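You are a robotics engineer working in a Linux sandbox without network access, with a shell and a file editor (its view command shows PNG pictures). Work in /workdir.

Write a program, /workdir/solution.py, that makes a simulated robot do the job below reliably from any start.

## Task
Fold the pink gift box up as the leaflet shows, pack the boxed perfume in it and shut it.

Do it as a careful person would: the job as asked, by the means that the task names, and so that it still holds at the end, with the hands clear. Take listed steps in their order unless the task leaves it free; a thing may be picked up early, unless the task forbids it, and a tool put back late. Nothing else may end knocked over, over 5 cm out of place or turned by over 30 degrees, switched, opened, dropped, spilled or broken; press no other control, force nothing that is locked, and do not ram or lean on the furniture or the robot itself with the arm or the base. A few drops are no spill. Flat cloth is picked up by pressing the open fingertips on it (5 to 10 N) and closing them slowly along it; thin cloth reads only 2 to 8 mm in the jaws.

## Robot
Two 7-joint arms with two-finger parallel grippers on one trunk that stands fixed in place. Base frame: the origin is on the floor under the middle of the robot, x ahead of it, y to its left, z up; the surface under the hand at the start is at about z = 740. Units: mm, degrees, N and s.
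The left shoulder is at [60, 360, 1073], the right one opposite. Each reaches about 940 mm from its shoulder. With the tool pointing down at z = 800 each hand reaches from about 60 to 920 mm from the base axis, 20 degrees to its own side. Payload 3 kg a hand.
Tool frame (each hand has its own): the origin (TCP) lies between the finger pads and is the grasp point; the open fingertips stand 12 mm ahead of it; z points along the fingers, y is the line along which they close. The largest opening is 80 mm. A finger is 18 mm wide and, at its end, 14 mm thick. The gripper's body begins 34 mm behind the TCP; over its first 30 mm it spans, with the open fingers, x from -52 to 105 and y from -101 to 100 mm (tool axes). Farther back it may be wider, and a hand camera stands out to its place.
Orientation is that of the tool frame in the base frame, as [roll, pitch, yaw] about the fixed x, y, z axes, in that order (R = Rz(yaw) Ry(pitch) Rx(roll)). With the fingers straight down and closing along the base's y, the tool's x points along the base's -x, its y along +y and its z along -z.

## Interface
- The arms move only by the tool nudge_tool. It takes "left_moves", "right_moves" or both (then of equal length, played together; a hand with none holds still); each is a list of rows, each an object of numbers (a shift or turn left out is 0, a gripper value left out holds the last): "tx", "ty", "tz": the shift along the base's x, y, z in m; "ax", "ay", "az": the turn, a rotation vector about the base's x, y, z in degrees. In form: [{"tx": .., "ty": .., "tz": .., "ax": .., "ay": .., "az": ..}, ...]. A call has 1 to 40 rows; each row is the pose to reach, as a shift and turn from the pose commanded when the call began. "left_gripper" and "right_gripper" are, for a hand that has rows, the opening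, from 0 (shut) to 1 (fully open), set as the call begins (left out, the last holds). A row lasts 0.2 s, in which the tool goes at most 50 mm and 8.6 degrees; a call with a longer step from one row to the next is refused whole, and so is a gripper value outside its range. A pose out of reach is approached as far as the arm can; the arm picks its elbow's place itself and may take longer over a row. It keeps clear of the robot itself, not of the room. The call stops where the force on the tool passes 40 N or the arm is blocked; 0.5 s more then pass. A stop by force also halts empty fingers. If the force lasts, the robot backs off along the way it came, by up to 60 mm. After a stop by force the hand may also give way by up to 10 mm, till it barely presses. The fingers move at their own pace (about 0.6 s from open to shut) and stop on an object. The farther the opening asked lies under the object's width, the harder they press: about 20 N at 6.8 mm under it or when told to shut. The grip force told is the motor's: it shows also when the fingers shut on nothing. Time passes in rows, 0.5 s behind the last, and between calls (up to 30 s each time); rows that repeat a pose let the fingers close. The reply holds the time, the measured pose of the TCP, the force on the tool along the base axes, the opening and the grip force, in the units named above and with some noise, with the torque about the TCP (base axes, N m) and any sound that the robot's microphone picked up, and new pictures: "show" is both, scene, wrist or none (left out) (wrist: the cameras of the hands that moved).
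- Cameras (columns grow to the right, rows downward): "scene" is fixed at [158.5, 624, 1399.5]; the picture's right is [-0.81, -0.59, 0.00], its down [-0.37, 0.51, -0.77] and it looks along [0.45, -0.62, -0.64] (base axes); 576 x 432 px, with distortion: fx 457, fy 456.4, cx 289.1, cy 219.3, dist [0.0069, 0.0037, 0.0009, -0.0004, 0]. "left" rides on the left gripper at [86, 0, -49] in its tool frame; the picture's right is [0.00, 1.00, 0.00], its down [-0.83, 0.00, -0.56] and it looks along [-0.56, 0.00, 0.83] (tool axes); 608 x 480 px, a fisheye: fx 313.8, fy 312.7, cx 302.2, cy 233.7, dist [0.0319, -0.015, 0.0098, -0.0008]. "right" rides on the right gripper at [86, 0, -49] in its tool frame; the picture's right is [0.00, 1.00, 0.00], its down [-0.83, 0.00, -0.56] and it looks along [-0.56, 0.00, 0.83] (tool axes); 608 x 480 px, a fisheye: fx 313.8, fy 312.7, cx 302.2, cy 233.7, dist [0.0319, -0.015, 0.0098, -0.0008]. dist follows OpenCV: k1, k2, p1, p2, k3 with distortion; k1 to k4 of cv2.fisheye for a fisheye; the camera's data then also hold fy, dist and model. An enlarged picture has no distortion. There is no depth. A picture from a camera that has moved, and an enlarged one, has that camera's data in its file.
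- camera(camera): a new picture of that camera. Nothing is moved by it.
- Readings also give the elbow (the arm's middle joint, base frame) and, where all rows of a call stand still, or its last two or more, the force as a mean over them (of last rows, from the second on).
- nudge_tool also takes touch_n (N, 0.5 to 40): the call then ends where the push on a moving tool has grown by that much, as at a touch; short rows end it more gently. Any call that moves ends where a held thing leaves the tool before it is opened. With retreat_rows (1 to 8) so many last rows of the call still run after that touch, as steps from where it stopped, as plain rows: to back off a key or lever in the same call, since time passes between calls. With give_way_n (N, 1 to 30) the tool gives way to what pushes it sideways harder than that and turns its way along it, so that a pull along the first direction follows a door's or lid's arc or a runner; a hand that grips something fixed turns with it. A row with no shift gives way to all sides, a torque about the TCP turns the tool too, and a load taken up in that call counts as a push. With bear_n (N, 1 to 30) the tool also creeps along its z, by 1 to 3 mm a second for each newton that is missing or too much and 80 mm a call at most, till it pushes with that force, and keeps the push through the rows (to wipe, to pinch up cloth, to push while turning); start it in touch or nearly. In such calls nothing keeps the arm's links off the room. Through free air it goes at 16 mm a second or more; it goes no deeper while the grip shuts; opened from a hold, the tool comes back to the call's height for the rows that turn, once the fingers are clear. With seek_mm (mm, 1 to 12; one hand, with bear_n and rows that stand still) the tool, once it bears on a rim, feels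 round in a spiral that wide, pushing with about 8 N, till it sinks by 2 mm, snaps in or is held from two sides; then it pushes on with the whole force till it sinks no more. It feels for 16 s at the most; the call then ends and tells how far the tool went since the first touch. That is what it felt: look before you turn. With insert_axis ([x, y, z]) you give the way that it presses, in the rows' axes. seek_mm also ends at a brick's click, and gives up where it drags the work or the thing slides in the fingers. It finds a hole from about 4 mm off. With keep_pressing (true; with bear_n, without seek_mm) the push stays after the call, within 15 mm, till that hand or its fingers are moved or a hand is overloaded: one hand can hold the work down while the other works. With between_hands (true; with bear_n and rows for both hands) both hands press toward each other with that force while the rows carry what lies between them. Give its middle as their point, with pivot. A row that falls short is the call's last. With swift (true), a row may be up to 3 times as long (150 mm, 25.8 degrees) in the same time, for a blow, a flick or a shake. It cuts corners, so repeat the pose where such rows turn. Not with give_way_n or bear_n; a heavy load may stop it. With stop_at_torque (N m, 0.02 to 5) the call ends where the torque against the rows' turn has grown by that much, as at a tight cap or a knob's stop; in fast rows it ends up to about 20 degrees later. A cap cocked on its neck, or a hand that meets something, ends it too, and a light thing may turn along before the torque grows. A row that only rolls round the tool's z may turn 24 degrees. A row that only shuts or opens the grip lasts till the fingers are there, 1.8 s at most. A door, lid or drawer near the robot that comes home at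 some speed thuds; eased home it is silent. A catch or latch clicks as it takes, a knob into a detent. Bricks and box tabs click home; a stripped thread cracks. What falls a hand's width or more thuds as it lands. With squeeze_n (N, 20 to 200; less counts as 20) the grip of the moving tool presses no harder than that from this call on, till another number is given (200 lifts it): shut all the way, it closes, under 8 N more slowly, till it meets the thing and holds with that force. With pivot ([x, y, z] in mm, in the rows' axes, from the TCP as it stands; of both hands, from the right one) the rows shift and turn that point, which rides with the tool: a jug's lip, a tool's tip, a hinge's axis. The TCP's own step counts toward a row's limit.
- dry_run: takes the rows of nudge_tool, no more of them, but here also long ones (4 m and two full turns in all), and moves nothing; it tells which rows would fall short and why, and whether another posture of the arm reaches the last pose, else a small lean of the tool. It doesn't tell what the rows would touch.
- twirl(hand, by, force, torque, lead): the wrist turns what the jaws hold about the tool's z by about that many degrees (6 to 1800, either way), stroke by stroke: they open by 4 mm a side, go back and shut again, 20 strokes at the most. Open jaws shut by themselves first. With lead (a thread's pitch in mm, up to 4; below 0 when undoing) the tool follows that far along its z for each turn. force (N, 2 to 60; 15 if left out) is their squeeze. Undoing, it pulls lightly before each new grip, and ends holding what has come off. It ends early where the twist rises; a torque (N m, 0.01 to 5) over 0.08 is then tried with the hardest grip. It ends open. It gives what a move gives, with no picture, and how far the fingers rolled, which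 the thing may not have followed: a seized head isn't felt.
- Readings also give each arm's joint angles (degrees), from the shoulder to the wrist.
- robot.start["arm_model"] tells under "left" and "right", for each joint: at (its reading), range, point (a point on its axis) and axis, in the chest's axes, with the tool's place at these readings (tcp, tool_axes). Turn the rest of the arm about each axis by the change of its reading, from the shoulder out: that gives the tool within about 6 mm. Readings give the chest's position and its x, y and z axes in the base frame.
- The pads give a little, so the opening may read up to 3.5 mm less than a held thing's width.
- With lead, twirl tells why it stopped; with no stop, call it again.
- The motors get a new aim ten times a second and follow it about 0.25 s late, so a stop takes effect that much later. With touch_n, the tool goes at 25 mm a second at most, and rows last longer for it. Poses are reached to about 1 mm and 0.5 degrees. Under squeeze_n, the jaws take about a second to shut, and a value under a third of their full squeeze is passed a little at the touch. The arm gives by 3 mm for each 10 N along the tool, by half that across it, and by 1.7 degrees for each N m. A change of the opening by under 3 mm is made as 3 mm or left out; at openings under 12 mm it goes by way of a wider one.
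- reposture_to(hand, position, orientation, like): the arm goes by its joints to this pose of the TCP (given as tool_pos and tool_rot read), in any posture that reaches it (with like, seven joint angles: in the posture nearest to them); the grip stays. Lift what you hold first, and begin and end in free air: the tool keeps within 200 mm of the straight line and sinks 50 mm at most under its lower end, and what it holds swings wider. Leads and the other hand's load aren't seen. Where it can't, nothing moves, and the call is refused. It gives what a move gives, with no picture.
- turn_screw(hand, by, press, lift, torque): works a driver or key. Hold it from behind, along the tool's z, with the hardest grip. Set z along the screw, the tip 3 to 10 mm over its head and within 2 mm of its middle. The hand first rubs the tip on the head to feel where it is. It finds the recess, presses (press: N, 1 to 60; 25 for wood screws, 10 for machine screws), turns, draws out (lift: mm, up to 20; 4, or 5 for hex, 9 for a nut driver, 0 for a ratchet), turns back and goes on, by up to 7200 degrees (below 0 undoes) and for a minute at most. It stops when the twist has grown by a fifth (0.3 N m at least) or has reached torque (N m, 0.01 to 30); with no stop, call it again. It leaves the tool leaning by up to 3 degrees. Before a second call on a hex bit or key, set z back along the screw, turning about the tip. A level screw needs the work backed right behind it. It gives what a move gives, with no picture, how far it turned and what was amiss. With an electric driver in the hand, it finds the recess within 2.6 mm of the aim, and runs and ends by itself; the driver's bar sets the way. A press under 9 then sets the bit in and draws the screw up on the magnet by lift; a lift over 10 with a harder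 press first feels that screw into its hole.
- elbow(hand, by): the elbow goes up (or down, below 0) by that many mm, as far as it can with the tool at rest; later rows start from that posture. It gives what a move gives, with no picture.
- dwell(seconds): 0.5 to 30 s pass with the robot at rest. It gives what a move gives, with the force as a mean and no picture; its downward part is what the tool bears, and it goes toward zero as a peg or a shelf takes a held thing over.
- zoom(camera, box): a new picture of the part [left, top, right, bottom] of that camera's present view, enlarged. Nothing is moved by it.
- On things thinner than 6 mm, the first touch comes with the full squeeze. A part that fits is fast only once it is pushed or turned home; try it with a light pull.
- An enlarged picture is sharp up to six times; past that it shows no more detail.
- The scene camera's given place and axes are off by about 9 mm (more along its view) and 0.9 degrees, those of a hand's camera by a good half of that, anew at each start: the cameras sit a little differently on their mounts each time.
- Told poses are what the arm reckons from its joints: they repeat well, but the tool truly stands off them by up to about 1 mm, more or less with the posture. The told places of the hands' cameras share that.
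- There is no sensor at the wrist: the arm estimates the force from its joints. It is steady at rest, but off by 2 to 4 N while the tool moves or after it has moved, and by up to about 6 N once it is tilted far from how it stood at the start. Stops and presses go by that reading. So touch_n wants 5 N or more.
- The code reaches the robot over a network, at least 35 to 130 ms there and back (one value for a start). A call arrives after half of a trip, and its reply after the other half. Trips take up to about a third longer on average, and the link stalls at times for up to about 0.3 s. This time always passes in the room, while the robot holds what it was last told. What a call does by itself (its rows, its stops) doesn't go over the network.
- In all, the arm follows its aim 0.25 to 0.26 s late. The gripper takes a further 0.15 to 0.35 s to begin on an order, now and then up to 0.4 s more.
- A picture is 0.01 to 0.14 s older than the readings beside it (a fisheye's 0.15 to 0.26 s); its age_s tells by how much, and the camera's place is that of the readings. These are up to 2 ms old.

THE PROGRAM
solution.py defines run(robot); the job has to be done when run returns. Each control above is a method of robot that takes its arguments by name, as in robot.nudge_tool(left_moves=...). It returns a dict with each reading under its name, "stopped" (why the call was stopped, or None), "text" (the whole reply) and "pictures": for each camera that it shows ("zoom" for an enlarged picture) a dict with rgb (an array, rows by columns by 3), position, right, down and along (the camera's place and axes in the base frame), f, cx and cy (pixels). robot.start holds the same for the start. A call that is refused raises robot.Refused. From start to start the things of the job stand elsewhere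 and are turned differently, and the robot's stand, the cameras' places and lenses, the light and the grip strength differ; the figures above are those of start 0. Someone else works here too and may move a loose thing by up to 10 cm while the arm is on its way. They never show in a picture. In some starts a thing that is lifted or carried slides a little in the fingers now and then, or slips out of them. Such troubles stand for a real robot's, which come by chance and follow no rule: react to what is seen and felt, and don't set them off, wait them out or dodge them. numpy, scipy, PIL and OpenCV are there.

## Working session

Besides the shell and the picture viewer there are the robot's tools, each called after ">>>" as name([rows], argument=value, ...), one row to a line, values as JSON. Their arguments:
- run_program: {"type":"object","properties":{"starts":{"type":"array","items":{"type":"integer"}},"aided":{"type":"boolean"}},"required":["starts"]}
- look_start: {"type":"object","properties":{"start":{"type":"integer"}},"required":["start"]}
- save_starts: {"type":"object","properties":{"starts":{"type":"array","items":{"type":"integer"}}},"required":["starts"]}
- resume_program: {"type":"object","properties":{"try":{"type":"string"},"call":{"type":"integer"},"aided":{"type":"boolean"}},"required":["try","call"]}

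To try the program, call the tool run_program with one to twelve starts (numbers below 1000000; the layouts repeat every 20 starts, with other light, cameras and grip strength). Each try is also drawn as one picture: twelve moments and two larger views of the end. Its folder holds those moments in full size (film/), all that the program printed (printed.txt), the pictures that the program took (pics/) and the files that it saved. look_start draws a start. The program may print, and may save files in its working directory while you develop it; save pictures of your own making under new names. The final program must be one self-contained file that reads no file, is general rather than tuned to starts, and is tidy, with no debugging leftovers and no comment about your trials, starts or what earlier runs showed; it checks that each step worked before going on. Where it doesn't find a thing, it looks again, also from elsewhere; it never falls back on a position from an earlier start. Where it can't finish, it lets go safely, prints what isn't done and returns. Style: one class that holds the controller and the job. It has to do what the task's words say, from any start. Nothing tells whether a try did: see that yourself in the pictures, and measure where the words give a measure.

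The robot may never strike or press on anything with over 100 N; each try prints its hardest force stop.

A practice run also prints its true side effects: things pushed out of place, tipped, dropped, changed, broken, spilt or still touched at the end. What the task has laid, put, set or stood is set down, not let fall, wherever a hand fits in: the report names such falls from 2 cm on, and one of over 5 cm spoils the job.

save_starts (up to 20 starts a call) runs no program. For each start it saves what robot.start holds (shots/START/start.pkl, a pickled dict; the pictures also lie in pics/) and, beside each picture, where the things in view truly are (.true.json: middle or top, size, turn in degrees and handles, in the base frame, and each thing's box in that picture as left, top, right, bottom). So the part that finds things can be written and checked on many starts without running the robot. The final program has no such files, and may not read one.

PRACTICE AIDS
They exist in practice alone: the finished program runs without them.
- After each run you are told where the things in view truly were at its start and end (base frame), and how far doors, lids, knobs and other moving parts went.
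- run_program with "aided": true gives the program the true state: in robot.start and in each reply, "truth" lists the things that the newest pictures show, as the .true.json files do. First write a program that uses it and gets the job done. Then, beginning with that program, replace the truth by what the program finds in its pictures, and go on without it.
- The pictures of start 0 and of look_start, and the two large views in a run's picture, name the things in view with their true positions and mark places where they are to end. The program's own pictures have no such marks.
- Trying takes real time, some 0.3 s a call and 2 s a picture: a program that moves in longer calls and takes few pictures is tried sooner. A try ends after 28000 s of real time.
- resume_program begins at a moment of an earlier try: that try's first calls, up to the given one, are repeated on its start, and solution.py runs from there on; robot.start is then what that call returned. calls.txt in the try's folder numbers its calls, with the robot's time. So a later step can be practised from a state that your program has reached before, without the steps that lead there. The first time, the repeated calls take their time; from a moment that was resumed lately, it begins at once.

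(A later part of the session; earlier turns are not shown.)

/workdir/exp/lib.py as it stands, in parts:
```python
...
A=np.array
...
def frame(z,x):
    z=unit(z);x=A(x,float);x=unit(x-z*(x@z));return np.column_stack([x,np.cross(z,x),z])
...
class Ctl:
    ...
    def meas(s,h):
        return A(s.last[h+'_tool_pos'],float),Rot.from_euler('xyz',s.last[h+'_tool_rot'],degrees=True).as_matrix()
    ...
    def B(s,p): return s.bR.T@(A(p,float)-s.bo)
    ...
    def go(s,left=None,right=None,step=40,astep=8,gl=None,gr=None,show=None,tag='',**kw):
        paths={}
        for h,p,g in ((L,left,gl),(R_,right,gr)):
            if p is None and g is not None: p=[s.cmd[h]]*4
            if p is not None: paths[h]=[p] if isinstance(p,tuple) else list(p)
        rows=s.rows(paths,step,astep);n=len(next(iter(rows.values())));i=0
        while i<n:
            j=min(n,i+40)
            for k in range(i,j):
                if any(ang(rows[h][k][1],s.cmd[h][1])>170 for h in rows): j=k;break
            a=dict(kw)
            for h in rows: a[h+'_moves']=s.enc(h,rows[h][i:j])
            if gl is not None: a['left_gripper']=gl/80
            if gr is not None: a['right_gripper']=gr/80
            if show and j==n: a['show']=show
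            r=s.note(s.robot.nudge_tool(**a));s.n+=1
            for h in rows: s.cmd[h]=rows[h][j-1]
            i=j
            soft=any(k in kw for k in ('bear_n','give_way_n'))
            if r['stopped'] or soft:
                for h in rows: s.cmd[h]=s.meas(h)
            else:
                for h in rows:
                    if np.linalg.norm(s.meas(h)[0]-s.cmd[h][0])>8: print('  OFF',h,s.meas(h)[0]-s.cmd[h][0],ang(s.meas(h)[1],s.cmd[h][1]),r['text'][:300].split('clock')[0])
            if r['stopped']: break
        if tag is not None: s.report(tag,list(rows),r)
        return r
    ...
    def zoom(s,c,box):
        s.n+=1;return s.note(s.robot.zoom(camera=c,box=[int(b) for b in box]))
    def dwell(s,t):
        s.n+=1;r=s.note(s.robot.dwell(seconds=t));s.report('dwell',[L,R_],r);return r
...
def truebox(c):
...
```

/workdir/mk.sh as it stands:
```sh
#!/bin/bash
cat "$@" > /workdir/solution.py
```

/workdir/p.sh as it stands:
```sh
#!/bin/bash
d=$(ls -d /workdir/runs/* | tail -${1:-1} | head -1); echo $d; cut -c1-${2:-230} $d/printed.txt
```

>>> run_program(starts=[0,11], aided=true)

```text
start 0: the program ran to its end; ended at 24 s after 8 calls; force stops 0; side effects: gift box is still touched; picture: runs/009_start0/film.png
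truly, at the start (base frame, mm): pink gift box middle [532.0, 153.0, 741.0], turned -80.0 degrees; boxed perfume middle [581.0, -165.0, 756.0], turned 160.0 degrees; pink gift box inside top [536.0, 154.0, 743.0], turned -80.0 degrees; pink gift box left wall top middle [505.0, 301.0, 741.0], turned to 0.0 degrees (shut 90.0, open 0.0); pink gift box left outer wall middle [511.0, 269.0, 741.0], turned to -0.0 degrees (shut 90.0, open 0.0); pink gift box left front ear middle [432.0, 245.0, 741.0], turned to -0.0 degrees (shut 90.0, open 0.0); pink gift box left inner wall middle [499.0, 332.0, 741.0], turned to 0.0 degrees (shut 90.0, open 0.0); pink gift box left back ear middle [593.0, 275.0, 741.0], turned to 0.0 degrees (shut 90.0, open 0.0); pink gift box front wall middle [451.0, 138.0, 741.0], turned to 0.0 degrees (shut 90.0, open 0.0); pink gift box back wall middle [614.0, 168.0, 741.0], turned to -0.0 degrees (shut 90.0, open 0.0); pink gift box left lid wing middle [677.0, 280.0, 741.0], turned to 0.0 degrees (shut 90.0, open 0.0); pink gift box lid middle [694.0, 183.0, 741.0], turned to -0.0 degrees (shut 90.0, open 0.0); pink gift box right front ear middle [472.0, 32.0, 741.0], turned to -0.0 degrees (shut 90.0, open 0.0); pink gift box right outer wall middle [553.0, 38.0, 741.0], turned to -0.0 degrees (shut 90.0, open 0.0); pink gift box right back ear middle [632.0, 61.0, 741.0], turned to 0.0 degrees (shut 90.0, open 0.0); pink gift box right wall top middle [559.0, 6.0, 741.0], turned to 0.0 degrees (shut 90.0, open 0.0)
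truly, at the end (base frame, mm): pink gift box middle [533.0, 154.0, 741.0], turned -79.0 degrees; pink gift box inside top [537.0, 155.0, 743.0], turned -79.0 degrees; pink gift box right outer wall middle [555.0, 38.0, 742.0], turned to 0.0 degrees (shut 90.0, open 0.0); pink gift box left front ear middle [433.0, 246.0, 742.0], turned to 0.0 degrees (shut 90.0, open 0.0); pink gift box front wall middle [452.0, 139.0, 742.0], turned to 0.9 degrees (shut 90.0, open 0.0); pink gift box right wall top middle [560.0, 6.0, 742.0], turned to -0.0 degrees (shut 90.0, open 0.0); pink gift box right back ear middle [633.0, 62.0, 742.0], turned to 0.0 degrees (shut 90.0, open 0.0); pink gift box right front ear middle [473.0, 32.0, 742.0], turned to 0.0 degrees (shut 90.0, open 0.0); pink gift box back wall middle [615.0, 169.0, 741.0], turned to 0.0 degrees (shut 90.0, open 0.0); pink gift box right inner wall middle [566.0, -25.0, 742.0], turned to -0.0 degrees (shut 90.0, open 0.0); pink gift box left outer wall middle [512.0, 269.0, 742.0], turned to 0.0 degrees (shut 90.0, open 0.0); pink gift box right lid wing middle [713.0, 87.0, 742.0], turned to 0.0 degrees (shut 90.0, open 0.0); pink gift box left wall top middle [506.0, 301.0, 742.0], turned to -0.0 degrees (shut 90.0, open 0.0); pink gift box lid middle [695.0, 184.0, 742.0], turned to -0.0 degrees (shut 90.0, open 0.0); pink gift box left back ear middle [593.0, 275.0, 742.0], turned to 0.0 degrees (shut 90.0, open 0.0); pink gift box left inner wall middle [500.0, 332.0, 742.0], turned to -0.0 degrees (shut 90.0, open 0.0)
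truly, parts that move: pink gift box left wall top turns from 90 (shut) to 0 (open) degrees: 0 at the start, 0 to 0 on the way, -0 at the end; pink gift box left outer wall turns from 90 (shut) to 0 (open) degrees: -0 at the start, -0 to -0 on the way, 0 at the end; pink gift box left front ear turns from 90 (shut) to 0 (open) degrees: -0 at the start, -0 to -0 on the way, 0 at the end; pink gift box left inner wall turns from 90 (shut) to 0 (open) degrees: 0 at the start, 0 to 0 on the way, -0 at the end; pink gift box left back ear turns from 90 (shut) to 0 (open) degrees: 0 at the start, 0 to 0 on the way, 0 at the end; pink gift box front wall turns from 90 (shut) to 0 (open) degrees: 0 at the start, 0 to 1 on the way, 0.9 at the end; pink gift box back wall turns from 90 (shut) to 0 (open) degrees: -0 at the start, -0 to -0 on the way, 0 at the end; pink gift box left lid wing turns from 90 (shut) to 0 (open) degrees: 0 at the start, 0 to 0 on the way, 0 at the end
A [532.1 153.1 -79.5]
[1]  t=4 L p=[ -62.1 -130.5  131.9] e=[-0.3 -0.5  0. ] F=[-0.9  0.8  0.8] o=0.0 R p=[61.7  5.4 22.2] e=[0.2 0.4 0.2] F=[ 0.   0.  -1.3] o=59.9 |  | [532, 153, 741] -80 0
[2] hold t=6 R p=[61.6  5.5 17.5] e=[0. 0. 0.] F=[ 3.5 -7.3 20.2] o=60.2 |  | [532, 153, 741] -79 0
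===== 45 [532.2 153.4 -79.7]
[4] edge t=9 L p=[ -55.2 -124.9   12.4] e=[-0.2 -0.4 -0.3] F=[ 0.6  0.7 -0.3] o=0.0 |  | [533, 154, 741] -79 0
[5] lift t=11 L p=[ -55.2 -114.3   39.7] e=[-0.2 -0.   0.2] F=[0.5 0.4 0.8] o=0.0 | F=1 | [533, 154, 741] -80 0
[6] lift t=12 L p=[ -55.  -102.5   47.2] e=[-0.  -0.5  0.6] F=[ 0.3 -0.2  0.3] o=0.0 | F=1 | [533, 154, 741] -80 0
[7] off t=14 L p=[ -55.2 -139.5   27.3] e=[-0.2 -0.5  0.3] F=[ 0.5  1.3 -0.3] o=0.0 | F=1 | [533, 154, 741] -80 0
===== 70 [533.1 153.9 -79.6]
[8] dwell t=24 L p=[ -55.2 -140.2   27.3] e=[-0.2 -0.3  0.3] F=[ 0.5  1.4 -0.3] o=0.0 R p=[62.1  5.4 17.5] e=[-0.1  0.9  0. ] F=[ 3.1 -4.7 19.9] o=60.2 | F=1 | [533, 154, 741] -79 0

start 11: the program ran to its end; ended at 25 s after 8 calls; force stops 0; side effects: gift box is still touched; picture: runs/009_start11/film.png
truly, at the start (base frame, mm): pink gift box middle [493.0, 186.0, 741.0], turned -82.0 degrees; boxed perfume middle [564.0, -163.0, 756.0], turned -72.0 degrees; pink gift box inside top [497.0, 187.0, 743.0], turned -82.0 degrees; pink gift box left back ear middle [560.0, 305.0, 741.0], turned to 0.0 degrees (shut 90.0, open 0.0); pink gift box left wall top middle [473.0, 335.0, 741.0], turned to 0.0 degrees (shut 90.0, open 0.0); pink gift box left inner wall middle [469.0, 366.0, 741.0], turned to 0.0 degrees (shut 90.0, open 0.0); pink gift box left outer wall middle [478.0, 303.0, 741.0], turned to -0.0 degrees (shut 90.0, open 0.0); pink gift box left lid wing middle [644.0, 305.0, 741.0], turned to 0.0 degrees (shut 90.0, open 0.0); pink gift box back wall middle [576.0, 197.0, 741.0], turned to -0.0 degrees (shut 90.0, open 0.0); pink gift box left front ear middle [398.0, 283.0, 741.0], turned to -0.0 degrees (shut 90.0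, open 0.0); pink gift box lid middle [656.0, 208.0, 741.0], turned to -0.0 degrees (shut 90.0, open 0.0); pink gift box tuck flap middle [733.0, 218.0, 741.0], turned to -0.0 degrees (shut 90.0, open 0.0); pink gift box right inner wall middle [517.0, 6.0, 741.0], turned to 0.0 degrees (shut 90.0, open 0.0); pink gift box front wall middle [411.0, 175.0, 741.0], turned to 0.0 degrees (shut 90.0, open 0.0); pink gift box right wall top middle [513.0, 38.0, 741.0], turned to 0.0 degrees (shut 90.0, open 0.0); pink gift box right back ear middle [588.0, 89.0, 741.0], turned to 0.0 degrees (shut 90.0, open 0.0)
truly, at the end (base frame, mm): pink gift box middle [494.0, 187.0, 741.0], turned -83.0 degrees; boxed perfume middle [564.0, -163.0, 756.0], turned -72.0 degrees; pink gift box inside top [498.0, 187.0, 743.0], turned -83.0 degrees; pink gift box right outer wall middle [509.0, 70.0, 742.0], turned to 0.0 degrees (shut 90.0, open 0.0); pink gift box front wall middle [412.0, 176.0, 742.0], turned to 0.4 degrees (shut 90.0, open 0.0); pink gift box left front ear middle [399.0, 284.0, 742.0], turned to 0.0 degrees (shut 90.0, open 0.0); pink gift box right wall top middle [514.0, 38.0, 742.0], turned to -0.0 degrees (shut 90.0, open 0.0); pink gift box right back ear middle [589.0, 89.0, 742.0], turned to 0.0 degrees (shut 90.0, open 0.0); pink gift box right front ear middle [427.0, 68.0, 742.0], turned to 0.0 degrees (shut 90.0, open 0.0); pink gift box back wall middle [577.0, 197.0, 741.0], turned to 0.0 degrees (shut 90.0, open 0.0); pink gift box right inner wall middle [518.0, 6.0, 742.0], turned to -0.0 degrees (shut 90.0, open 0.0); pink gift box left outer wall middle [479.0, 303.0, 742.0], turned to 0.0 degrees (shut 90.0, open 0.0); pink gift box right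 lid wing middle [671.0, 110.0, 742.0], turned to 0.0 degrees (shut 90.0, open 0.0); pink gift box left wall top middle [475.0, 335.0, 742.0], turned to -0.0 degrees (shut 90.0, open 0.0); pink gift box lid middle [657.0, 208.0, 741.0], turned to 0.0 degrees (shut 90.0, open 0.0); pink gift box left back ear middle [561.0, 305.0, 742.0], turned to 0.0 degrees (shut 90.0, open 0.0)
truly, parts that move: pink gift box left back ear turns from 90 (shut) to 0 (open) degrees: 0 at the start, 0 to 0 on the way, 0 at the end; pink gift box left wall top turns from 90 (shut) to 0 (open) degrees: 0 at the start, 0 to 0 on the way, -0 at the end; pink gift box left inner wall turns from 90 (shut) to 0 (open) degrees: 0 at the start, 0 to 0 on the way, -0 at the end; pink gift box left outer wall turns from 90 (shut) to 0 (open) degrees: -0 at the start, -0 to -0 on the way, 0 at the end; pink gift box left lid wing turns from 90 (shut) to 0 (open) degrees: 0 at the start, 0 to 0 on the way, 0 at the end; pink gift box back wall turns from 90 (shut) to 0 (open) degrees: -0 at the start, -0 to -0 on the way, 0 at the end; pink gift box left front ear turns from 90 (shut) to 0 (open) degrees: -0 at the start, -0 to -0 on the way, 0 at the end; pink gift box lid turns from 90 (shut) to 0 (open) degrees: -0 at the start, -0 to -0 on the way, 0 at the end
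B [493.2 186.2 -82.6]
[1]  t=4 L p=[ -62.  -130.   131.8] e=[-0.2  0.  -0.1] F=[-0.9 -1.2  1.6] o=0.0 R p=[61.4  5.7 23. ] e=[-0.1  0.7  1. ] F=[ 1.7 -1.2  1.7] o=60.1 |  | [493, 186, 741] -82 0
[2] hold t=7 R p=[61.7  5.3 17.9] e=[0.2 0.3 7.9] F=[ 4.5 -6.3 21.3] o=59.8 |  | [493, 186, 741] -82 0
===== 45 [493.3 186.2 -82.5]
[4] edge t=10 L p=[ -55.  -125.1   12.5] e=[ 0.  -0.6 -0.2] F=[-0.  -4.  -0.1] o=0.0 R p=[61.6  5.3 17.9] e=[0.1 0.5 7.9] F=[ 4.  -5.3 20.7] o=59.8 |  | [493, 186, 741] -82 0
[5] lift t=12 L p=[ -55.2 -114.2   39.2] e=[-0.2  0.2 -0.2] F=[ 0.7 -1.   0.4] o=0.0 R p=[61.5  5.7 17.9] e=[-0.   0.9  7.9] F=[ 3.2 -4.3 19.3] o=59.8 |  | [494, 186, 741] -83 0
[6] lift t=13 L p=[ -55.  -101.5   46.6] e=[-0.   0.5 -0. ] F=[ 0.1 -0.9  0. ] o=0.0 R p=[61.5  5.7 17.9] e=[-0.   0.9  7.9] F=[ 3.7 -4.4 19.6] o=59.8 |  | [494, 186, 741] -83 0
[7] off t=14 L p=[ -54.7 -139.2   26.7] e=[ 0.3 -0.2 -0.3] F=[0.4 0.2 0.9] o=0.0 R p=[61.5  5.7 17.9] e=[-0.   0.9  7.9] F=[ 3.5 -4.2 19. ] o=59.8 |  | [494, 186, 741] -83 0
===== 70 [494.3 186.5 -82.7]
[8] dwell t=25 L p=[ -53.5 -140.1   27. ] e=[0.7 0.1 0. ] F=[0.4 0.1 0.8] o=0.0 R p=[61.5  5.  17.9] e=[-0.1  1.   7.9] F=[ 3.1 -4.1 19.4] o=60.1 |  | [494, 187, 741] -83 0
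```

```bash
cd /workdir; ./p.sh 2 260; ./p.sh 1 260
```

```text
/workdir/runs/009_start0
A [532.1 153.1 -79.5]
[1]  t=4 L p=[ -62.1 -130.5  131.9] e=[-0.3 -0.5  0. ] F=[-0.9  0.8  0.8] o=0.0 R p=[61.7  5.4 22.2] e=[0.2 0.4 0.2] F=[ 0.   0.  -1.3] o=59.9 |  | [532, 153, 741] -80 0
[2] hold t=6 R p=[61.6  5.5 17.5] e=[0. 0. 0.] F=[ 3.5 -7.3 20.2] o=60.2 |  | [532, 153, 741] -79 0
===== 45 [532.2 153.4 -79.7]
[4] edge t=9 L p=[ -55.2 -124.9   12.4] e=[-0.2 -0.4 -0.3] F=[ 0.6  0.7 -0.3] o=0.0 |  | [533, 154, 741] -79 0
[5] lift t=11 L p=[ -55.2 -114.3   39.7] e=[-0.2 -0.   0.2] F=[0.5 0.4 0.8] o=0.0 | F=1 | [533, 154, 741] -80 0
[6] lift t=12 L p=[ -55.  -102.5   47.2] e=[-0.  -0.5  0.6] F=[ 0.3 -0.2  0.3] o=0.0 | F=1 | [533, 154, 741] -80 0
[7] off t=14 L p=[ -55.2 -139.5   27.3] e=[-0.2 -0.5  0.3] F=[ 0.5  1.3 -0.3] o=0.0 | F=1 | [533, 154, 741] -80 0
===== 70 [533.1 153.9 -79.6]
[8] dwell t=24 L p=[ -55.2 -140.2   27.3] e=[-0.2 -0.3  0.3] F=[ 0.5  1.4 -0.3] o=0.0 R p=[62.1  5.4 17.5] e=[-0.1  0.9  0. ] F=[ 3.1 -4.7 19.9] o=60.2 | F=1 | [533, 154, 741] -79 0
/workdir/runs/009_start11
B [493.2 186.2 -82.6]
[1]  t=4 L p=[ -62.  -130.   131.8] e=[-0.2  0.  -0.1] F=[-0.9 -1.2  1.6] o=0.0 R p=[61.4  5.7 23. ] e=[-0.1  0.7  1. ] F=[ 1.7 -1.2  1.7] o=60.1 |  | [493, 186, 741] -82 0
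[2] hold t=7 R p=[61.7  5.3 17.9] e=[0.2 0.3 7.9] F=[ 4.5 -6.3 21.3] o=59.8 |  | [493, 186, 741] -82 0
===== 45 [493.3 186.2 -82.5]
[4] edge t=10 L p=[ -55.  -125.1   12.5] e=[ 0.  -0.6 -0.2] F=[-0.  -4.  -0.1] o=0.0 R p=[61.6  5.3 17.9] e=[0.1 0.5 7.9] F=[ 4.  -5.3 20.7] o=59.8 |  | [493, 186, 741] -82 0
[5] lift t=12 L p=[ -55.2 -114.2   39.2] e=[-0.2  0.2 -0.2] F=[ 0.7 -1.   0.4] o=0.0 R p=[61.5  5.7 17.9] e=[-0.   0.9  7.9] F=[ 3.2 -4.3 19.3] o=59.8 |  | [494, 186, 741] -83 0
[6] lift t=13 L p=[ -55.  -101.5   46.6] e=[-0.   0.5 -0. ] F=[ 0.1 -0.9  0. ] o=0.0 R p=[61.5  5.7 17.9] e=[-0.   0.9  7.9] F=[ 3.7 -4.4 19.6] o=59.8 |  | [494, 186, 741] -83 0
[7] off t=14 L p=[ -54.7 -139.2   26.7] e=[ 0.3 -0.2 -0.3] F=[0.4 0.2 0.9] o=0.0 R p=[61.5  5.7 17.9] e=[-0.   0.9  7.9] F=[ 3.5 -4.2 19. ] o=59.8 |  | [494, 186, 741] -83 0
===== 70 [494.3 186.5 -82.7]
[8] dwell t=25 L p=[ -53.5 -140.1   27. ] e=[0.7 0.1 0. ] F=[0.4 0.1 0.8] o=0.0 R p=[61.5  5.  17.9] e=[-0.1  1.   7.9] F=[ 3.1 -4.1 19.4] o=60.1 |  | [494, 187, 741] -83 0
```

```bash
cd /workdir; cat > exp/e6.py <<'E'
def run(robot):
    c=Ctl(robot);o=truebox(c)
    W=c.W
    def at(p,R,loc): return W(A(p,float)-R@A(loc,float),R)
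    go=c.go
    Rl=frame([0,0,-1],[-1,0,0]);loc=[0,14*np.sign(Rl[1,1]),12];X=-55
    def arc(a,r): t=np.radians(a);return at([X,-54-r*np.cos(t),0.7+r*np.sin(t)],Rl,loc)
    for top in (45,70,90,120,150,165):
        print('=====',top,truebox(c))
        a0=c.T['front wall']['now']
        if a0<12:
            if top>45: break
            go(left=[at([X,-115,75],Rl,loc),at([X,-115,0.7],Rl,loc)],tag=None)
            go(left=at([X,-104,0.7],Rl,loc),step=1,touch_n=6,tag='edge')
            p=c.B(c.meas(L)[0])+Rl@A(loc);r=-54-p[1]-3
            for a in (0,10,20,30): go(left=[arc(a,r-a/10)],step=6,tag='lift')
            go(left=[arc(45,48)],step=6,tag='lift')
        else: go(left=[arc(45,45)],step=15,tag=None)
        if top>45: go(left=[arc(a,45) for a in np.linspace(45,top,top//15)],step=15,tag='fold')
        go(left=[arc(a,45) for a in np.linspace(top,45,top//15)]+[at([X,-125,15],Rl,loc)],step=15,tag='off')
    c.dwell(10)
E
./mk.sh exp/lib.py exp/e6.py
```

```text
(no output)
```

>>> resume_program(try="009_start0", call=2, aided=true)

```text
start 0: the program ran to its end; ended at 28 s after 9 calls; force stops 1, the hardest at 55 N; side effects: gift box is still touched; picture: runs/010_start0/film.png
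truly, at the start (base frame, mm): pink gift box middle [532.0, 153.0, 741.0], turned -80.0 degrees; boxed perfume middle [581.0, -165.0, 756.0], turned 160.0 degrees; pink gift box inside top [536.0, 154.0, 743.0], turned -80.0 degrees; pink gift box left wall top middle [505.0, 301.0, 741.0], turned to 0.0 degrees (shut 90.0, open 0.0); pink gift box left outer wall middle [511.0, 269.0, 741.0], turned to -0.0 degrees (shut 90.0, open 0.0); pink gift box left front ear middle [432.0, 245.0, 741.0], turned to -0.0 degrees (shut 90.0, open 0.0); pink gift box left inner wall middle [499.0, 332.0, 741.0], turned to 0.0 degrees (shut 90.0, open 0.0); pink gift box left back ear middle [593.0, 275.0, 741.0], turned to 0.0 degrees (shut 90.0, open 0.0); pink gift box front wall middle [451.0, 138.0, 741.0], turned to 0.0 degrees (shut 90.0, open 0.0); pink gift box back wall middle [614.0, 168.0, 741.0], turned to -0.0 degrees (shut 90.0, open 0.0); pink gift box left lid wing middle [677.0, 280.0, 741.0], turned to 0.0 degrees (shut 90.0, open 0.0); pink gift box lid middle [694.0, 183.0, 741.0], turned to -0.0 degrees (shut 90.0, open 0.0); pink gift box right front ear middle [472.0, 32.0, 741.0], turned to -0.0 degrees (shut 90.0, open 0.0); pink gift box right outer wall middle [553.0, 38.0, 741.0], turned to -0.0 degrees (shut 90.0, open 0.0); pink gift box right back ear middle [632.0, 61.0, 741.0], turned to 0.0 degrees (shut 90.0, open 0.0); pink gift box right wall top middle [559.0, 6.0, 741.0], turned to 0.0 degrees (shut 90.0, open 0.0)
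truly, at the end (base frame, mm): pink gift box middle [544.0, 153.0, 741.0], turned -82.0 degrees; boxed perfume middle [581.0, -165.0, 756.0], turned 160.0 degrees; pink gift box inside top [548.0, 154.0, 743.0], turned -82.0 degrees; pink gift box right outer wall middle [560.0, 37.0, 742.0], turned to 0.5 degrees (shut 90.0, open 0.0); pink gift box front wall middle [462.0, 142.0, 742.0], turned to 0.2 degrees (shut 90.0, open 0.0); pink gift box right wall top middle [564.0, 5.0, 742.0], turned to 0.0 degrees (shut 90.0, open 0.0); pink gift box right front ear middle [478.0, 35.0, 742.0], turned to 0.0 degrees (shut 90.0, open 0.0); pink gift box left front ear middle [449.0, 250.0, 742.0], turned to 0.0 degrees (shut 90.0, open 0.0); pink gift box right back ear middle [640.0, 57.0, 742.0], turned to 0.5 degrees (shut 90.0, open 0.0); pink gift box back wall middle [627.0, 164.0, 741.0], turned to -0.0 degrees (shut 90.0, open 0.0); pink gift box right inner wall middle [569.0, -27.0, 742.0], turned to 0.0 degrees (shut 90.0, open 0.0); pink gift box left outer wall middle [528.0, 270.0, 742.0], turned to 0.0 degrees (shut 90.0, open 0.0); pink gift box right lid wing middle [721.0, 78.0, 742.0], turned to 0.5 degrees (shut 90.0, open 0.0); pink gift box lid middle [707.0, 175.0, 742.0], turned to 0.1 degrees (shut 90.0, open 0.0); pink gift box left wall top middle [524.0, 302.0, 742.0], turned to -0.0 degrees (shut 90.0, open 0.0); pink gift box left back ear middle [611.0, 272.0, 742.0], turned to 0.0 degrees (shut 90.0, open 0.0)
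truly, parts that move: pink gift box left wall top turns from 90 (shut) to 0 (open) degrees: 0 at the start, 0 to 0 on the way, -0 at the end; pink gift box left outer wall turns from 90 (shut) to 0 (open) degrees: -0 at the start, -0 to -0 on the way, 0 at the end; pink gift box left front ear turns from 90 (shut) to 0 (open) degrees: -0 at the start, -0 to -0 on the way, 0 at the end; pink gift box left inner wall turns from 90 (shut) to 0 (open) degrees: 0 at the start, 0 to 0 on the way, -0 at the end; pink gift box left back ear turns from 90 (shut) to 0 (open) degrees: 0 at the start, 0 to 0 on the way, 0 at the end; pink gift box front wall turns from 90 (shut) to 0 (open) degrees: 0 at the start, 0 to 10.4 on the way, 0.2 at the end; pink gift box back wall turns from 90 (shut) to 0 (open) degrees: -0 at the start, -0 to 0.8 on the way, -0 at the end; pink gift box left lid wing turns from 90 (shut) to 0 (open) degrees: 0 at the start, 0 to 0 on the way, 0 at the end
===== 45 [532.2 153.4 -79.7]
[2] edge t=11 L p=[ -55.1 -118.4   12.3] e=[-0.1 -0.4 -0.4] F=[-0.5 -1.1  1.4] o=0.0 |  | [539, 153, 741] -81 0
[3] lift t=11 L p=[ -55.4 -116.1   12.4] e=[-0.4 -0.7 -0.3] F=[ 0.1 -1.4  1.8] o=0.0 |  | [541, 153, 741] -81 0
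[4] lift t=12 L p=[ -55.4 -113.6   20.1] e=[-0.4  0.1 -0.7] F=[-0.5 -2.2 -1.7] o=0.0 | F=6 | [543, 153, 743] -81 1
[5] lift t=13 L p=[ -55.8 -111.8   27. ] e=[-0.8 -1.1 -1.2] F=[ 0.3 -2.8 -1.9] o=0.0 | F=10 B=1 | [543, 154, 743] -82 1
[6] lift t=14 L p=[ -55.2 -106.3   35.1] e=[-0.2  0.2  0.2] F=[0.3 0.4 0.7] o=0.0 |  | [544, 153, 741] -82 0
[7] lift t=15 L p=[ -55.3 -102.1   47.1] e=[-0.3 -0.2  0.5] F=[0.2 0.5 0.7] o=0.0 |  | [544, 153, 741] -82 0
[8] off t=17 L p=[ -54.9 -138.9   27.2] e=[0.1 0.1 0.2] F=[ 1.6  0.4 -0.2] o=0.0 |  | [544, 153, 741] -82 0
===== 70 [544.3 153.2 -82.5]
[9] dwell t=28 L p=[ -50.1 -153.3   27.3] e=[-0.   0.2  0.3] F=[ 1.3  0.7 -0.2] o=0.0 R p=[59.7 -3.2 17.9] e=[-0.2  0.2  0.3] F=[-1.4 -0.3  0.8] o=59.9 |  | [544, 153, 741] -82 0
```

```bash
cd /workdir; ./p.sh 1 260
```

```text
/workdir/runs/010_start0
===== 45 [532.2 153.4 -79.7]
[2] edge t=11 L p=[ -55.1 -118.4   12.3] e=[-0.1 -0.4 -0.4] F=[-0.5 -1.1  1.4] o=0.0 |  | [539, 153, 741] -81 0
[3] lift t=11 L p=[ -55.4 -116.1   12.4] e=[-0.4 -0.7 -0.3] F=[ 0.1 -1.4  1.8] o=0.0 |  | [541, 153, 741] -81 0
[4] lift t=12 L p=[ -55.4 -113.6   20.1] e=[-0.4  0.1 -0.7] F=[-0.5 -2.2 -1.7] o=0.0 | F=6 | [543, 153, 743] -81 1
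[5] lift t=13 L p=[ -55.8 -111.8   27. ] e=[-0.8 -1.1 -1.2] F=[ 0.3 -2.8 -1.9] o=0.0 | F=10 B=1 | [543, 154, 743] -82 1
[6] lift t=14 L p=[ -55.2 -106.3   35.1] e=[-0.2  0.2  0.2] F=[0.3 0.4 0.7] o=0.0 |  | [544, 153, 741] -82 0
[7] lift t=15 L p=[ -55.3 -102.1   47.1] e=[-0.3 -0.2  0.5] F=[0.2 0.5 0.7] o=0.0 |  | [544, 153, 741] -82 0
[8] off t=17 L p=[ -54.9 -138.9   27.2] e=[0.1 0.1 0.2] F=[ 1.6  0.4 -0.2] o=0.0 |  | [544, 153, 741] -82 0
===== 70 [544.3 153.2 -82.5]
[9] dwell t=28 L p=[ -50.1 -153.3   27.3] e=[-0.   0.2  0.3] F=[ 1.3  0.7 -0.2] o=0.0 R p=[59.7 -3.2 17.9] e=[-0.2  0.2  0.3] F=[-1.4 -0.3  0.8] o=59.9 |  | [544, 153, 741] -82 0
```

```bash
cd /workdir; sed -i "s/if tag is not None: s.report(tag,list(rows),r)/if tag is not None or r['stopped']: s.report(tag,list(rows),r)/" exp/lib.py
sed -i 's/go(left=\[at(\[X,-115,75\],Rl,loc),at(\[X,-115,0.7\],Rl,loc)\],tag=None)/go(left=[at([X,-118,z],Rl,loc) for z in (75,30,10,4,1.5,0.7)],tag="down")/' exp/e6.py
./mk.sh exp/lib.py exp/e6.py
```

```text
(no output)
```

>>> resume_program(try="009_start0", call=2, aided=true)

```text
start 0: the program ran to its end; ended at 28 s after 9 calls; force stops 0; side effects: gift box is still touched; picture: runs/011_start0/film.png
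truly, at the start (base frame, mm): pink gift box middle [532.0, 153.0, 741.0], turned -80.0 degrees; boxed perfume middle [581.0, -165.0, 756.0], turned 160.0 degrees; pink gift box inside top [536.0, 154.0, 743.0], turned -80.0 degrees; pink gift box left wall top middle [505.0, 301.0, 741.0], turned to 0.0 degrees (shut 90.0, open 0.0); pink gift box left outer wall middle [511.0, 269.0, 741.0], turned to -0.0 degrees (shut 90.0, open 0.0); pink gift box left front ear middle [432.0, 245.0, 741.0], turned to -0.0 degrees (shut 90.0, open 0.0); pink gift box left inner wall middle [499.0, 332.0, 741.0], turned to 0.0 degrees (shut 90.0, open 0.0); pink gift box left back ear middle [593.0, 275.0, 741.0], turned to 0.0 degrees (shut 90.0, open 0.0); pink gift box front wall middle [451.0, 138.0, 741.0], turned to 0.0 degrees (shut 90.0, open 0.0); pink gift box back wall middle [614.0, 168.0, 741.0], turned to -0.0 degrees (shut 90.0, open 0.0); pink gift box left lid wing middle [677.0, 280.0, 741.0], turned to 0.0 degrees (shut 90.0, open 0.0); pink gift box lid middle [694.0, 183.0, 741.0], turned to -0.0 degrees (shut 90.0, open 0.0); pink gift box right front ear middle [472.0, 32.0, 741.0], turned to -0.0 degrees (shut 90.0, open 0.0); pink gift box right outer wall middle [553.0, 38.0, 741.0], turned to -0.0 degrees (shut 90.0, open 0.0); pink gift box right back ear middle [632.0, 61.0, 741.0], turned to 0.0 degrees (shut 90.0, open 0.0); pink gift box right wall top middle [559.0, 6.0, 741.0], turned to 0.0 degrees (shut 90.0, open 0.0)
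truly, at the end (base frame, mm): pink gift box middle [538.0, 154.0, 741.0], turned -81.0 degrees; boxed perfume middle [581.0, -165.0, 756.0], turned 160.0 degrees; pink gift box inside top [542.0, 155.0, 743.0], turned -81.0 degrees; pink gift box right outer wall middle [556.0, 38.0, 742.0], turned to 0.0 degrees (shut 90.0, open 0.0); pink gift box front wall middle [457.0, 142.0, 744.0], turned to 4.4 degrees (shut 90.0, open 0.0); pink gift box left front ear middle [441.0, 249.0, 744.0], turned to 0.0 degrees (shut 90.0, open 0.0); pink gift box right wall top middle [561.0, 6.0, 742.0], turned to -0.0 degrees (shut 90.0, open 0.0); pink gift box right back ear middle [635.0, 59.0, 742.0], turned to 0.0 degrees (shut 90.0, open 0.0); pink gift box right front ear middle [474.0, 34.0, 744.0], turned to 0.0 degrees (shut 90.0, open 0.0); pink gift box back wall middle [620.0, 167.0, 741.0], turned to -0.0 degrees (shut 90.0, open 0.0); pink gift box right inner wall middle [566.0, -25.0, 742.0], turned to -0.0 degrees (shut 90.0, open 0.0); pink gift box left outer wall middle [520.0, 270.0, 742.0], turned to 0.0 degrees (shut 90.0, open 0.0); pink gift box right lid wing middle [716.0, 82.0, 742.0], turned to 0.0 degrees (shut 90.0, open 0.0); pink gift box lid middle [701.0, 179.0, 742.0], turned to 0.0 degrees (shut 90.0, open 0.0); pink gift box left wall top middle [515.0, 302.0, 742.0], turned to 0.0 degrees (shut 90.0, open 0.0); pink gift box left back ear middle [602.0, 274.0, 742.0], turned to 0.0 degrees (shut 90.0, open 0.0)
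truly, parts that move: pink gift box left wall top turns from 90 (shut) to 0 (open) degrees: 0 at the start, 0 to 0 on the way, 0 at the end; pink gift box left outer wall turns from 90 (shut) to 0 (open) degrees: -0 at the start, -0 to -0 on the way, 0 at the end; pink gift box left front ear turns from 90 (shut) to 0 (open) degrees: -0 at the start, -0 to -0 on the way, 0 at the end; pink gift box left inner wall turns from 90 (shut) to 0 (open) degrees: 0 at the start, 0 to 0 on the way, 0 at the end; pink gift box left back ear turns from 90 (shut) to 0 (open) degrees: 0 at the start, 0 to 0 on the way, 0 at the end; pink gift box front wall turns from 90 (shut) to 0 (open) degrees: 0 at the start, 0 to 21.4 on the way, 4.4 at the end; pink gift box back wall turns from 90 (shut) to 0 (open) degrees: -0 at the start, -0 to -0 on the way, -0 at the end; pink gift box left lid wing turns from 90 (shut) to 0 (open) degrees: 0 at the start, 0 to 0 on the way, 0 at the end
===== 45 [532.2 153.4 -79.7]
[1] down t=8 L p=[ -54.8 -131.3   11.9] e=[ 0.2  0.7 -0.8] F=[0.3 0.5 1.2] o=0.0 |  | [532, 153, 741] -79 0
[2] edge t=11 L p=[ -55.4 -122.5   12.8] e=[0. 0. 0.] F=[-0.6 -0.5  1. ] o=0.0 STOP stopped in row 13 (left hand): touch |  | [535, 154, 741] -80 0
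[3] lift t=12 L p=[ -55.5 -121.3   12.5] e=[-0.5 -1.8 -0.2] F=[-2.4 -6.8  3.2] o=0.0 |  | [535, 154, 741] -80 0
[4] lift t=13 L p=[ -55.8 -119.8   19.7] e=[-0.8 -2.  -1.8] F=[-0.7 -5.7 -1.5] o=0.0 | F=7 | [536, 154, 741] -80 0
[5] lift t=14 L p=[ -55.9 -117.    27.9] e=[-0.9 -2.4 -1.7] F=[-1.7 -4.7 -2.4] o=0.0 | F=14 | [537, 154, 741] -81 0
[6] lift t=15 L p=[ -55.9 -113.2   35.1] e=[-0.9 -3.2 -1.9] F=[-2.6 -8.7 -1. ] o=0.0 | F=21 | [538, 154, 741] -81 0
[7] lift t=16 L p=[ -54.9 -101.8   46.4] e=[ 0.1  0.1 -0.2] F=[ 1.2 -0.4 -0.6] o=0.0 | F=4 | [538, 154, 741] -81 0
[8] off t=18 L p=[ -54.3 -138.1   27.4] e=[0.7 0.9 0.4] F=[-0.7  0.8  1.8] o=0.0 | F=4 | [538, 154, 741] -81 0
===== 70 [538.3 154.2 -81.5]
[9] dwell t=28 L p=[ -50.3 -146.3   27.5] e=[0.5 0.6 0.5] F=[-0.6  0.4  1.8] o=0.0 R p=[61.6  4.9 17.5] e=[-0.1  3.6 -0.1] F=[ 1.1  2.1 19. ] o=59.6 | F=4 | [538, 154, 741] -81 0
```

```bash
cd /workdir; ./p.sh 1 260
```

```text
/workdir/runs/011_start0
===== 45 [532.2 153.4 -79.7]
[1] down t=8 L p=[ -54.8 -131.3   11.9] e=[ 0.2  0.7 -0.8] F=[0.3 0.5 1.2] o=0.0 |  | [532, 153, 741] -79 0
[2] edge t=11 L p=[ -55.4 -122.5   12.8] e=[0. 0. 0.] F=[-0.6 -0.5  1. ] o=0.0 STOP stopped in row 13 (left hand): touch |  | [535, 154, 741] -80 0
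[3] lift t=12 L p=[ -55.5 -121.3   12.5] e=[-0.5 -1.8 -0.2] F=[-2.4 -6.8  3.2] o=0.0 |  | [535, 154, 741] -80 0
[4] lift t=13 L p=[ -55.8 -119.8   19.7] e=[-0.8 -2.  -1.8] F=[-0.7 -5.7 -1.5] o=0.0 | F=7 | [536, 154, 741] -80 0
[5] lift t=14 L p=[ -55.9 -117.    27.9] e=[-0.9 -2.4 -1.7] F=[-1.7 -4.7 -2.4] o=0.0 | F=14 | [537, 154, 741] -81 0
[6] lift t=15 L p=[ -55.9 -113.2   35.1] e=[-0.9 -3.2 -1.9] F=[-2.6 -8.7 -1. ] o=0.0 | F=21 | [538, 154, 741] -81 0
[7] lift t=16 L p=[ -54.9 -101.8   46.4] e=[ 0.1  0.1 -0.2] F=[ 1.2 -0.4 -0.6] o=0.0 | F=4 | [538, 154, 741] -81 0
[8] off t=18 L p=[ -54.3 -138.1   27.4] e=[0.7 0.9 0.4] F=[-0.7  0.8  1.8] o=0.0 | F=4 | [538, 154, 741] -81 0
===== 70 [538.3 154.2 -81.5]
[9] dwell t=28 L p=[ -50.3 -146.3   27.5] e=[0.5 0.6 0.5] F=[-0.6  0.4  1.8] o=0.0 R p=[61.6  4.9 17.5] e=[-0.1  3.6 -0.1] F=[ 1.1  2.1 19. ] o=59.6 | F=4 | [538, 154, 741] -81 0
```

```bash
cd /workdir; cat > exp/e7.py <<'E'
def run(robot):
    c=Ctl(robot);o=truebox(c)
    W=c.W
    def at(p,R,loc): return W(A(p,float)-R@A(loc,float),R)
    go=c.go
    Rl=frame([0,0,-1],[-1,0,0]);loc=[0,14*np.sign(Rl[1,1]),12];X=-50
    def arc(a,r,dz=0): t=np.radians(a);return at([X,-54-r*np.cos(t),max(0.7,0.7+r*np.sin(t)-dz)],Rl,loc)
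    for top in (45,45,70,90,120,150,165):
        a0=c.T['front wall']['now']
        print('=====',top,truebox(c),a0)
        if a0<20:
            if top>45: break
            gap=58*np.sin(np.radians(a0))
            go(left=[at([X,-120,z],Rl,loc) for z in (10,4,1.5,0.7)],tag=None)
            go(left=[arc(a0,58,gap),arc(a0,54,gap)]+[arc(a,53,gap+(a-a0)*0.08) for a in np.linspace(a0,50,8)],step=10,tag='lift')
        else: go(left=[arc(45,58,20)],step=15,tag=None)
        if top>45: go(left=[arc(a,58,20) for a in np.linspace(45,min(top,90),3)]+[arc(a,42) for a in np.linspace(90,top,top//30) if top>90],step=15,tag='fold')
        go(left=[arc(a,42) for a in np.linspace(top,45,top//20)]+[at([X,-125,15],Rl,loc)],step=20,tag='off')
    c.dwell(10)
E
./mk.sh exp/lib.py exp/e7.py
```

```text
(no output)
```

>>> resume_program(try="011_start0", call=10, aided=true)

```text
start 0: the program ran to its end; ended at 39 s after 7 calls; force stops 1, the hardest at 40 N; side effects: gift box is still touched; picture: runs/012_start0/film.png
truly, at the start (base frame, mm): pink gift box middle [532.0, 153.0, 741.0], turned -80.0 degrees; boxed perfume middle [581.0, -165.0, 756.0], turned 160.0 degrees; pink gift box inside top [536.0, 154.0, 743.0], turned -80.0 degrees; pink gift box left wall top middle [505.0, 301.0, 741.0], turned to 0.0 degrees (shut 90.0, open 0.0); pink gift box left outer wall middle [511.0, 269.0, 741.0], turned to -0.0 degrees (shut 90.0, open 0.0); pink gift box left front ear middle [432.0, 245.0, 741.0], turned to -0.0 degrees (shut 90.0, open 0.0); pink gift box left inner wall middle [499.0, 332.0, 741.0], turned to 0.0 degrees (shut 90.0, open 0.0); pink gift box left back ear middle [593.0, 275.0, 741.0], turned to 0.0 degrees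 (shut 90.0, open 0.0); pink gift box front wall middle [451.0, 138.0, 741.0], turned to 0.0 degrees (shut 90.0, open 0.0); pink gift box back wall middle [614.0, 168.0, 741.0], turned to -0.0 degrees (shut 90.0, open 0.0); pink gift box left lid wing middle [677.0, 280.0, 741.0], turned to 0.0 degrees (shut 90.0, open 0.0); pink gift box lid middle [694.0, 183.0, 741.0], turned to -0.0 degrees (shut 90.0, open 0.0); pink gift box right front ear middle [472.0, 32.0, 741.0], turned to -0.0 degrees (shut 90.0, open 0.0); pink gift box right outer wall middle [553.0, 38.0, 741.0], turned to -0.0 degrees (shut 90.0, open 0.0); pink gift box right back ear middle [632.0, 61.0, 741.0], turned to 0.0 degrees (shut 90.0, open 0.0); pink gift box right wall top middle [559.0, 6.0, 741.0], turned to 0.0 degrees (shut 90.0, open 0.0)
truly, at the end (base frame, mm): pink gift box middle [555.0, 150.0, 741.0], turned -88.0 degrees; boxed perfume middle [581.0, -165.0, 756.0], turned 160.0 degrees; pink gift box inside top [559.0, 150.0, 743.0], turned -88.0 degrees; pink gift box right outer wall middle [559.0, 32.0, 742.0], turned to 0.5 degrees (shut 90.0, open 0.0); pink gift box front wall middle [474.0, 147.0, 749.0], turned to 16.1 degrees (shut 90.0, open 0.0); pink gift box right front ear middle [478.0, 39.0, 749.0], turned to 0.0 degrees (shut 90.0, open 0.0); pink gift box right wall top middle [560.0, 0.0, 742.0], turned to 0.0 degrees (shut 90.0, open 0.0); pink gift box left front ear middle [471.0, 256.0, 749.0], turned to 0.0 degrees (shut 90.0, open 0.0); pink gift box right back ear middle [640.0, 44.0, 742.0], turned to 0.5 degrees (shut 90.0, open 0.0); pink gift box back wall middle [638.0, 152.0, 742.0], turned to 0.0 degrees (shut 90.0, open 0.0); pink gift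 box right inner wall middle [561.0, -32.0, 742.0], turned to 0.0 degrees (shut 90.0, open 0.0); pink gift box left outer wall middle [551.0, 267.0, 742.0], turned to 0.0 degrees (shut 90.0, open 0.0); pink gift box right lid wing middle [723.0, 57.0, 742.0], turned to 0.5 degrees (shut 90.0, open 0.0); pink gift box lid middle [719.0, 155.0, 742.0], turned to -0.0 degrees (shut 90.0, open 0.0); pink gift box left back ear middle [633.0, 261.0, 742.0], turned to 0.0 degrees (shut 90.0, open 0.0); pink gift box left wall top middle [550.0, 299.0, 742.0], turned to 0.1 degrees (shut 90.0, open 0.0)
truly, parts that move: pink gift box left wall top turns from 90 (shut) to 0 (open) degrees: 0 at the start, 0 to 0.1 on the way, 0.1 at the end; pink gift box left outer wall turns from 90 (shut) to 0 (open) degrees: -0 at the start, -0 to -0 on the way, 0 at the end; pink gift box left front ear turns from 90 (shut) to 0 (open) degrees: -0 at the start, -0 to -0 on the way, 0 at the end; pink gift box left inner wall turns from 90 (shut) to 0 (open) degrees: 0 at the start, 0 to 0 on the way, -0 at the end; pink gift box left back ear turns from 90 (shut) to 0 (open) degrees: 0 at the start, 0 to 0 on the way, 0 at the end; pink gift box front wall turns from 90 (shut) to 0 (open) degrees: 0 at the start, 0 to 35.5 on the way, 16.1 at the end; pink gift box back wall turns from 90 (shut) to 0 (open) degrees: -0 at the start, -0 to 0.5 on the way, 0 at the end; pink gift box left lid wing turns from 90 (shut) to 0 (open) degrees: 0 at the start, 0 to 0 on the way, 0 at the end
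===== 45 [538.3 154.2 -81.5] 4.4
[2] lift t=22 L p=[ -51.3 -109.1   41.8] e=[0. 0. 0.] F=[ 0.9 -0.1  0.3] o=0.0 STOP stopped in row 10 (right hand): the force on the tool passed its limit at 40 N (the readings are from after th | F=14 | [545, 153, 741] -85 0
[3] off t=24 L p=[ -49.7 -138.9   27.2] e=[0.3 0.1 0.2] F=[ 0.4  1.7 -0.2] o=0.0 | F=14 | [545, 153, 741] -85 0
===== 45 [545.1 153.  -84.7] 14.2
[5] lift t=27 L p=[ -50.6 -103.4   35.4] e=[-0.6 -1.3 -0.8] F=[-1.2 -4.1 -1.2] o=0.0 | F=36 | [554, 150, 743] -87 1
[6] off t=29 L p=[ -49.8 -138.6   28. ] e=[0.2 0.4 1. ] F=[ 0.2  1.6 -0.2] o=0.0 | F=16 | [555, 150, 741] -88 0
===== 70 [555.1 149.6 -88.2] 16.1
[7] dwell t=40 L p=[ -45.2 -151.4   27.9] e=[-0.1  0.3  0.9] F=[ 0.   1.6 -0.1] o=0.0 R p=[55.5 -3.1 17.8] e=[0.  1.4 0.3] F=[0.3 0.2 0.8] o=59.9 | F=16 | [555, 150, 741] -88 0
```

```bash
cd /workdir; ./p.sh 1 260; cat runs/011_start0/calls.txt
```

```text
/workdir/runs/012_start0
===== 45 [538.3 154.2 -81.5] 4.4
[2] lift t=22 L p=[ -51.3 -109.1   41.8] e=[0. 0. 0.] F=[ 0.9 -0.1  0.3] o=0.0 STOP stopped in row 10 (right hand): the force on the tool passed its limit at 40 N (the readings are from after th | F=14 | [545, 153, 741] -85 0
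[3] off t=24 L p=[ -49.7 -138.9   27.2] e=[0.3 0.1 0.2] F=[ 0.4  1.7 -0.2] o=0.0 | F=14 | [545, 153, 741] -85 0
===== 45 [545.1 153.  -84.7] 14.2
[5] lift t=27 L p=[ -50.6 -103.4   35.4] e=[-0.6 -1.3 -0.8] F=[-1.2 -4.1 -1.2] o=0.0 | F=36 | [554, 150, 743] -87 1
[6] off t=29 L p=[ -49.8 -138.6   28. ] e=[0.2 0.4 1. ] F=[ 0.2  1.6 -0.2] o=0.0 | F=16 | [555, 150, 741] -88 0
===== 70 [555.1 149.6 -88.2] 16.1
[7] dwell t=40 L p=[ -45.2 -151.4   27.9] e=[-0.1  0.3  0.9] F=[ 0.   1.6 -0.1] o=0.0 R p=[55.5 -3.1 17.8] e=[0.  1.4 0.3] F=[0.3 0.2 0.8] o=59.9 | F=16 | [555, 150, 741] -88 0
1 3.8 s nudge_tool
2 5.9 s nudge_tool
3 8.1 s nudge_tool
4 11.2 s nudge_tool
5 12.0 s nudge_tool
6 13.0 s nudge_tool
7 13.9 s nudge_tool
8 14.9 s nudge_tool
9 16.0 s nudge_tool
10 17.8 s nudge_tool
11 28.4 s dwell
```

```bash
cd /workdir; ls . exp tools runs; python3 -c "import mujoco; print(mujoco.__version__)"; for g in osmesa egl; do MUJOCO_GL=$g timeout 30 python3 -c "
import mujoco
m=mujoco.MjModel.from_xml_string('<mujoco><worldbody><geom size=\"1\"/></worldbody></mujoco>');d=mujoco.MjData(m);mujoco.mj_forward(m,d)
r=mujoco.Renderer(m,100,100);r.update_scene(d);print('$g',r.render().shape)" 2>&1 | tail -1; done; cat runs/012_start0/calls.txt | tail -8
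python3 -c "
import cv2,glob
f=sorted(glob.glob('runs/004_start0/pics/*zoom.png'))
import numpy as np
cv2.imwrite('view/a.png',np.hstack([cv2.resize(cv2.imread(f[i]),None,fx=1.6,fy=1.6,interpolation=cv2.INTER_CUBIC) for i in (3,5)]))
"; cat runs/004_start0/pics/006_zoom.json
```

```text
.:
exp
mk.sh
p.sh
pics
runs
shots
solution.py
start0
tools
view

exp:
e1.py
e2.py
e3.py
e4.py
e5.py
e6.py
e7.py
lib.py

runs:
002_start16
003_start0
004_start0
005_start0
006_start0
007_start0
008_start0
009_start0
009_start11
010_start0
011_start0
012_start0

tools:
geom_fit.py
mont.py
ortho.py
poses.json
3.10.0
AttributeError: 'NoneType' object has no attribute 'glGetError'
AttributeError: 'NoneType' object has no attribute 'eglQueryString'
10 17.8 s nudge_tool
11 19.2 s nudge_tool
12 21.9 s nudge_tool
13 23.5 s nudge_tool
14 24.8 s nudge_tool
15 27.4 s nudge_tool
16 28.9 s nudge_tool
17 39.5 s dwell
{"position": [158.5, 624.0, 1399.5], "right": [-0.8084, -0.5886, 0.0], "down": [-0.374, 0.5137, -0.7722], "along": [0.4545, -0.6242, -0.6354], "f": 823.3, "cx": 322.1, "cy": 333.5, "age_s": 0.022}
```

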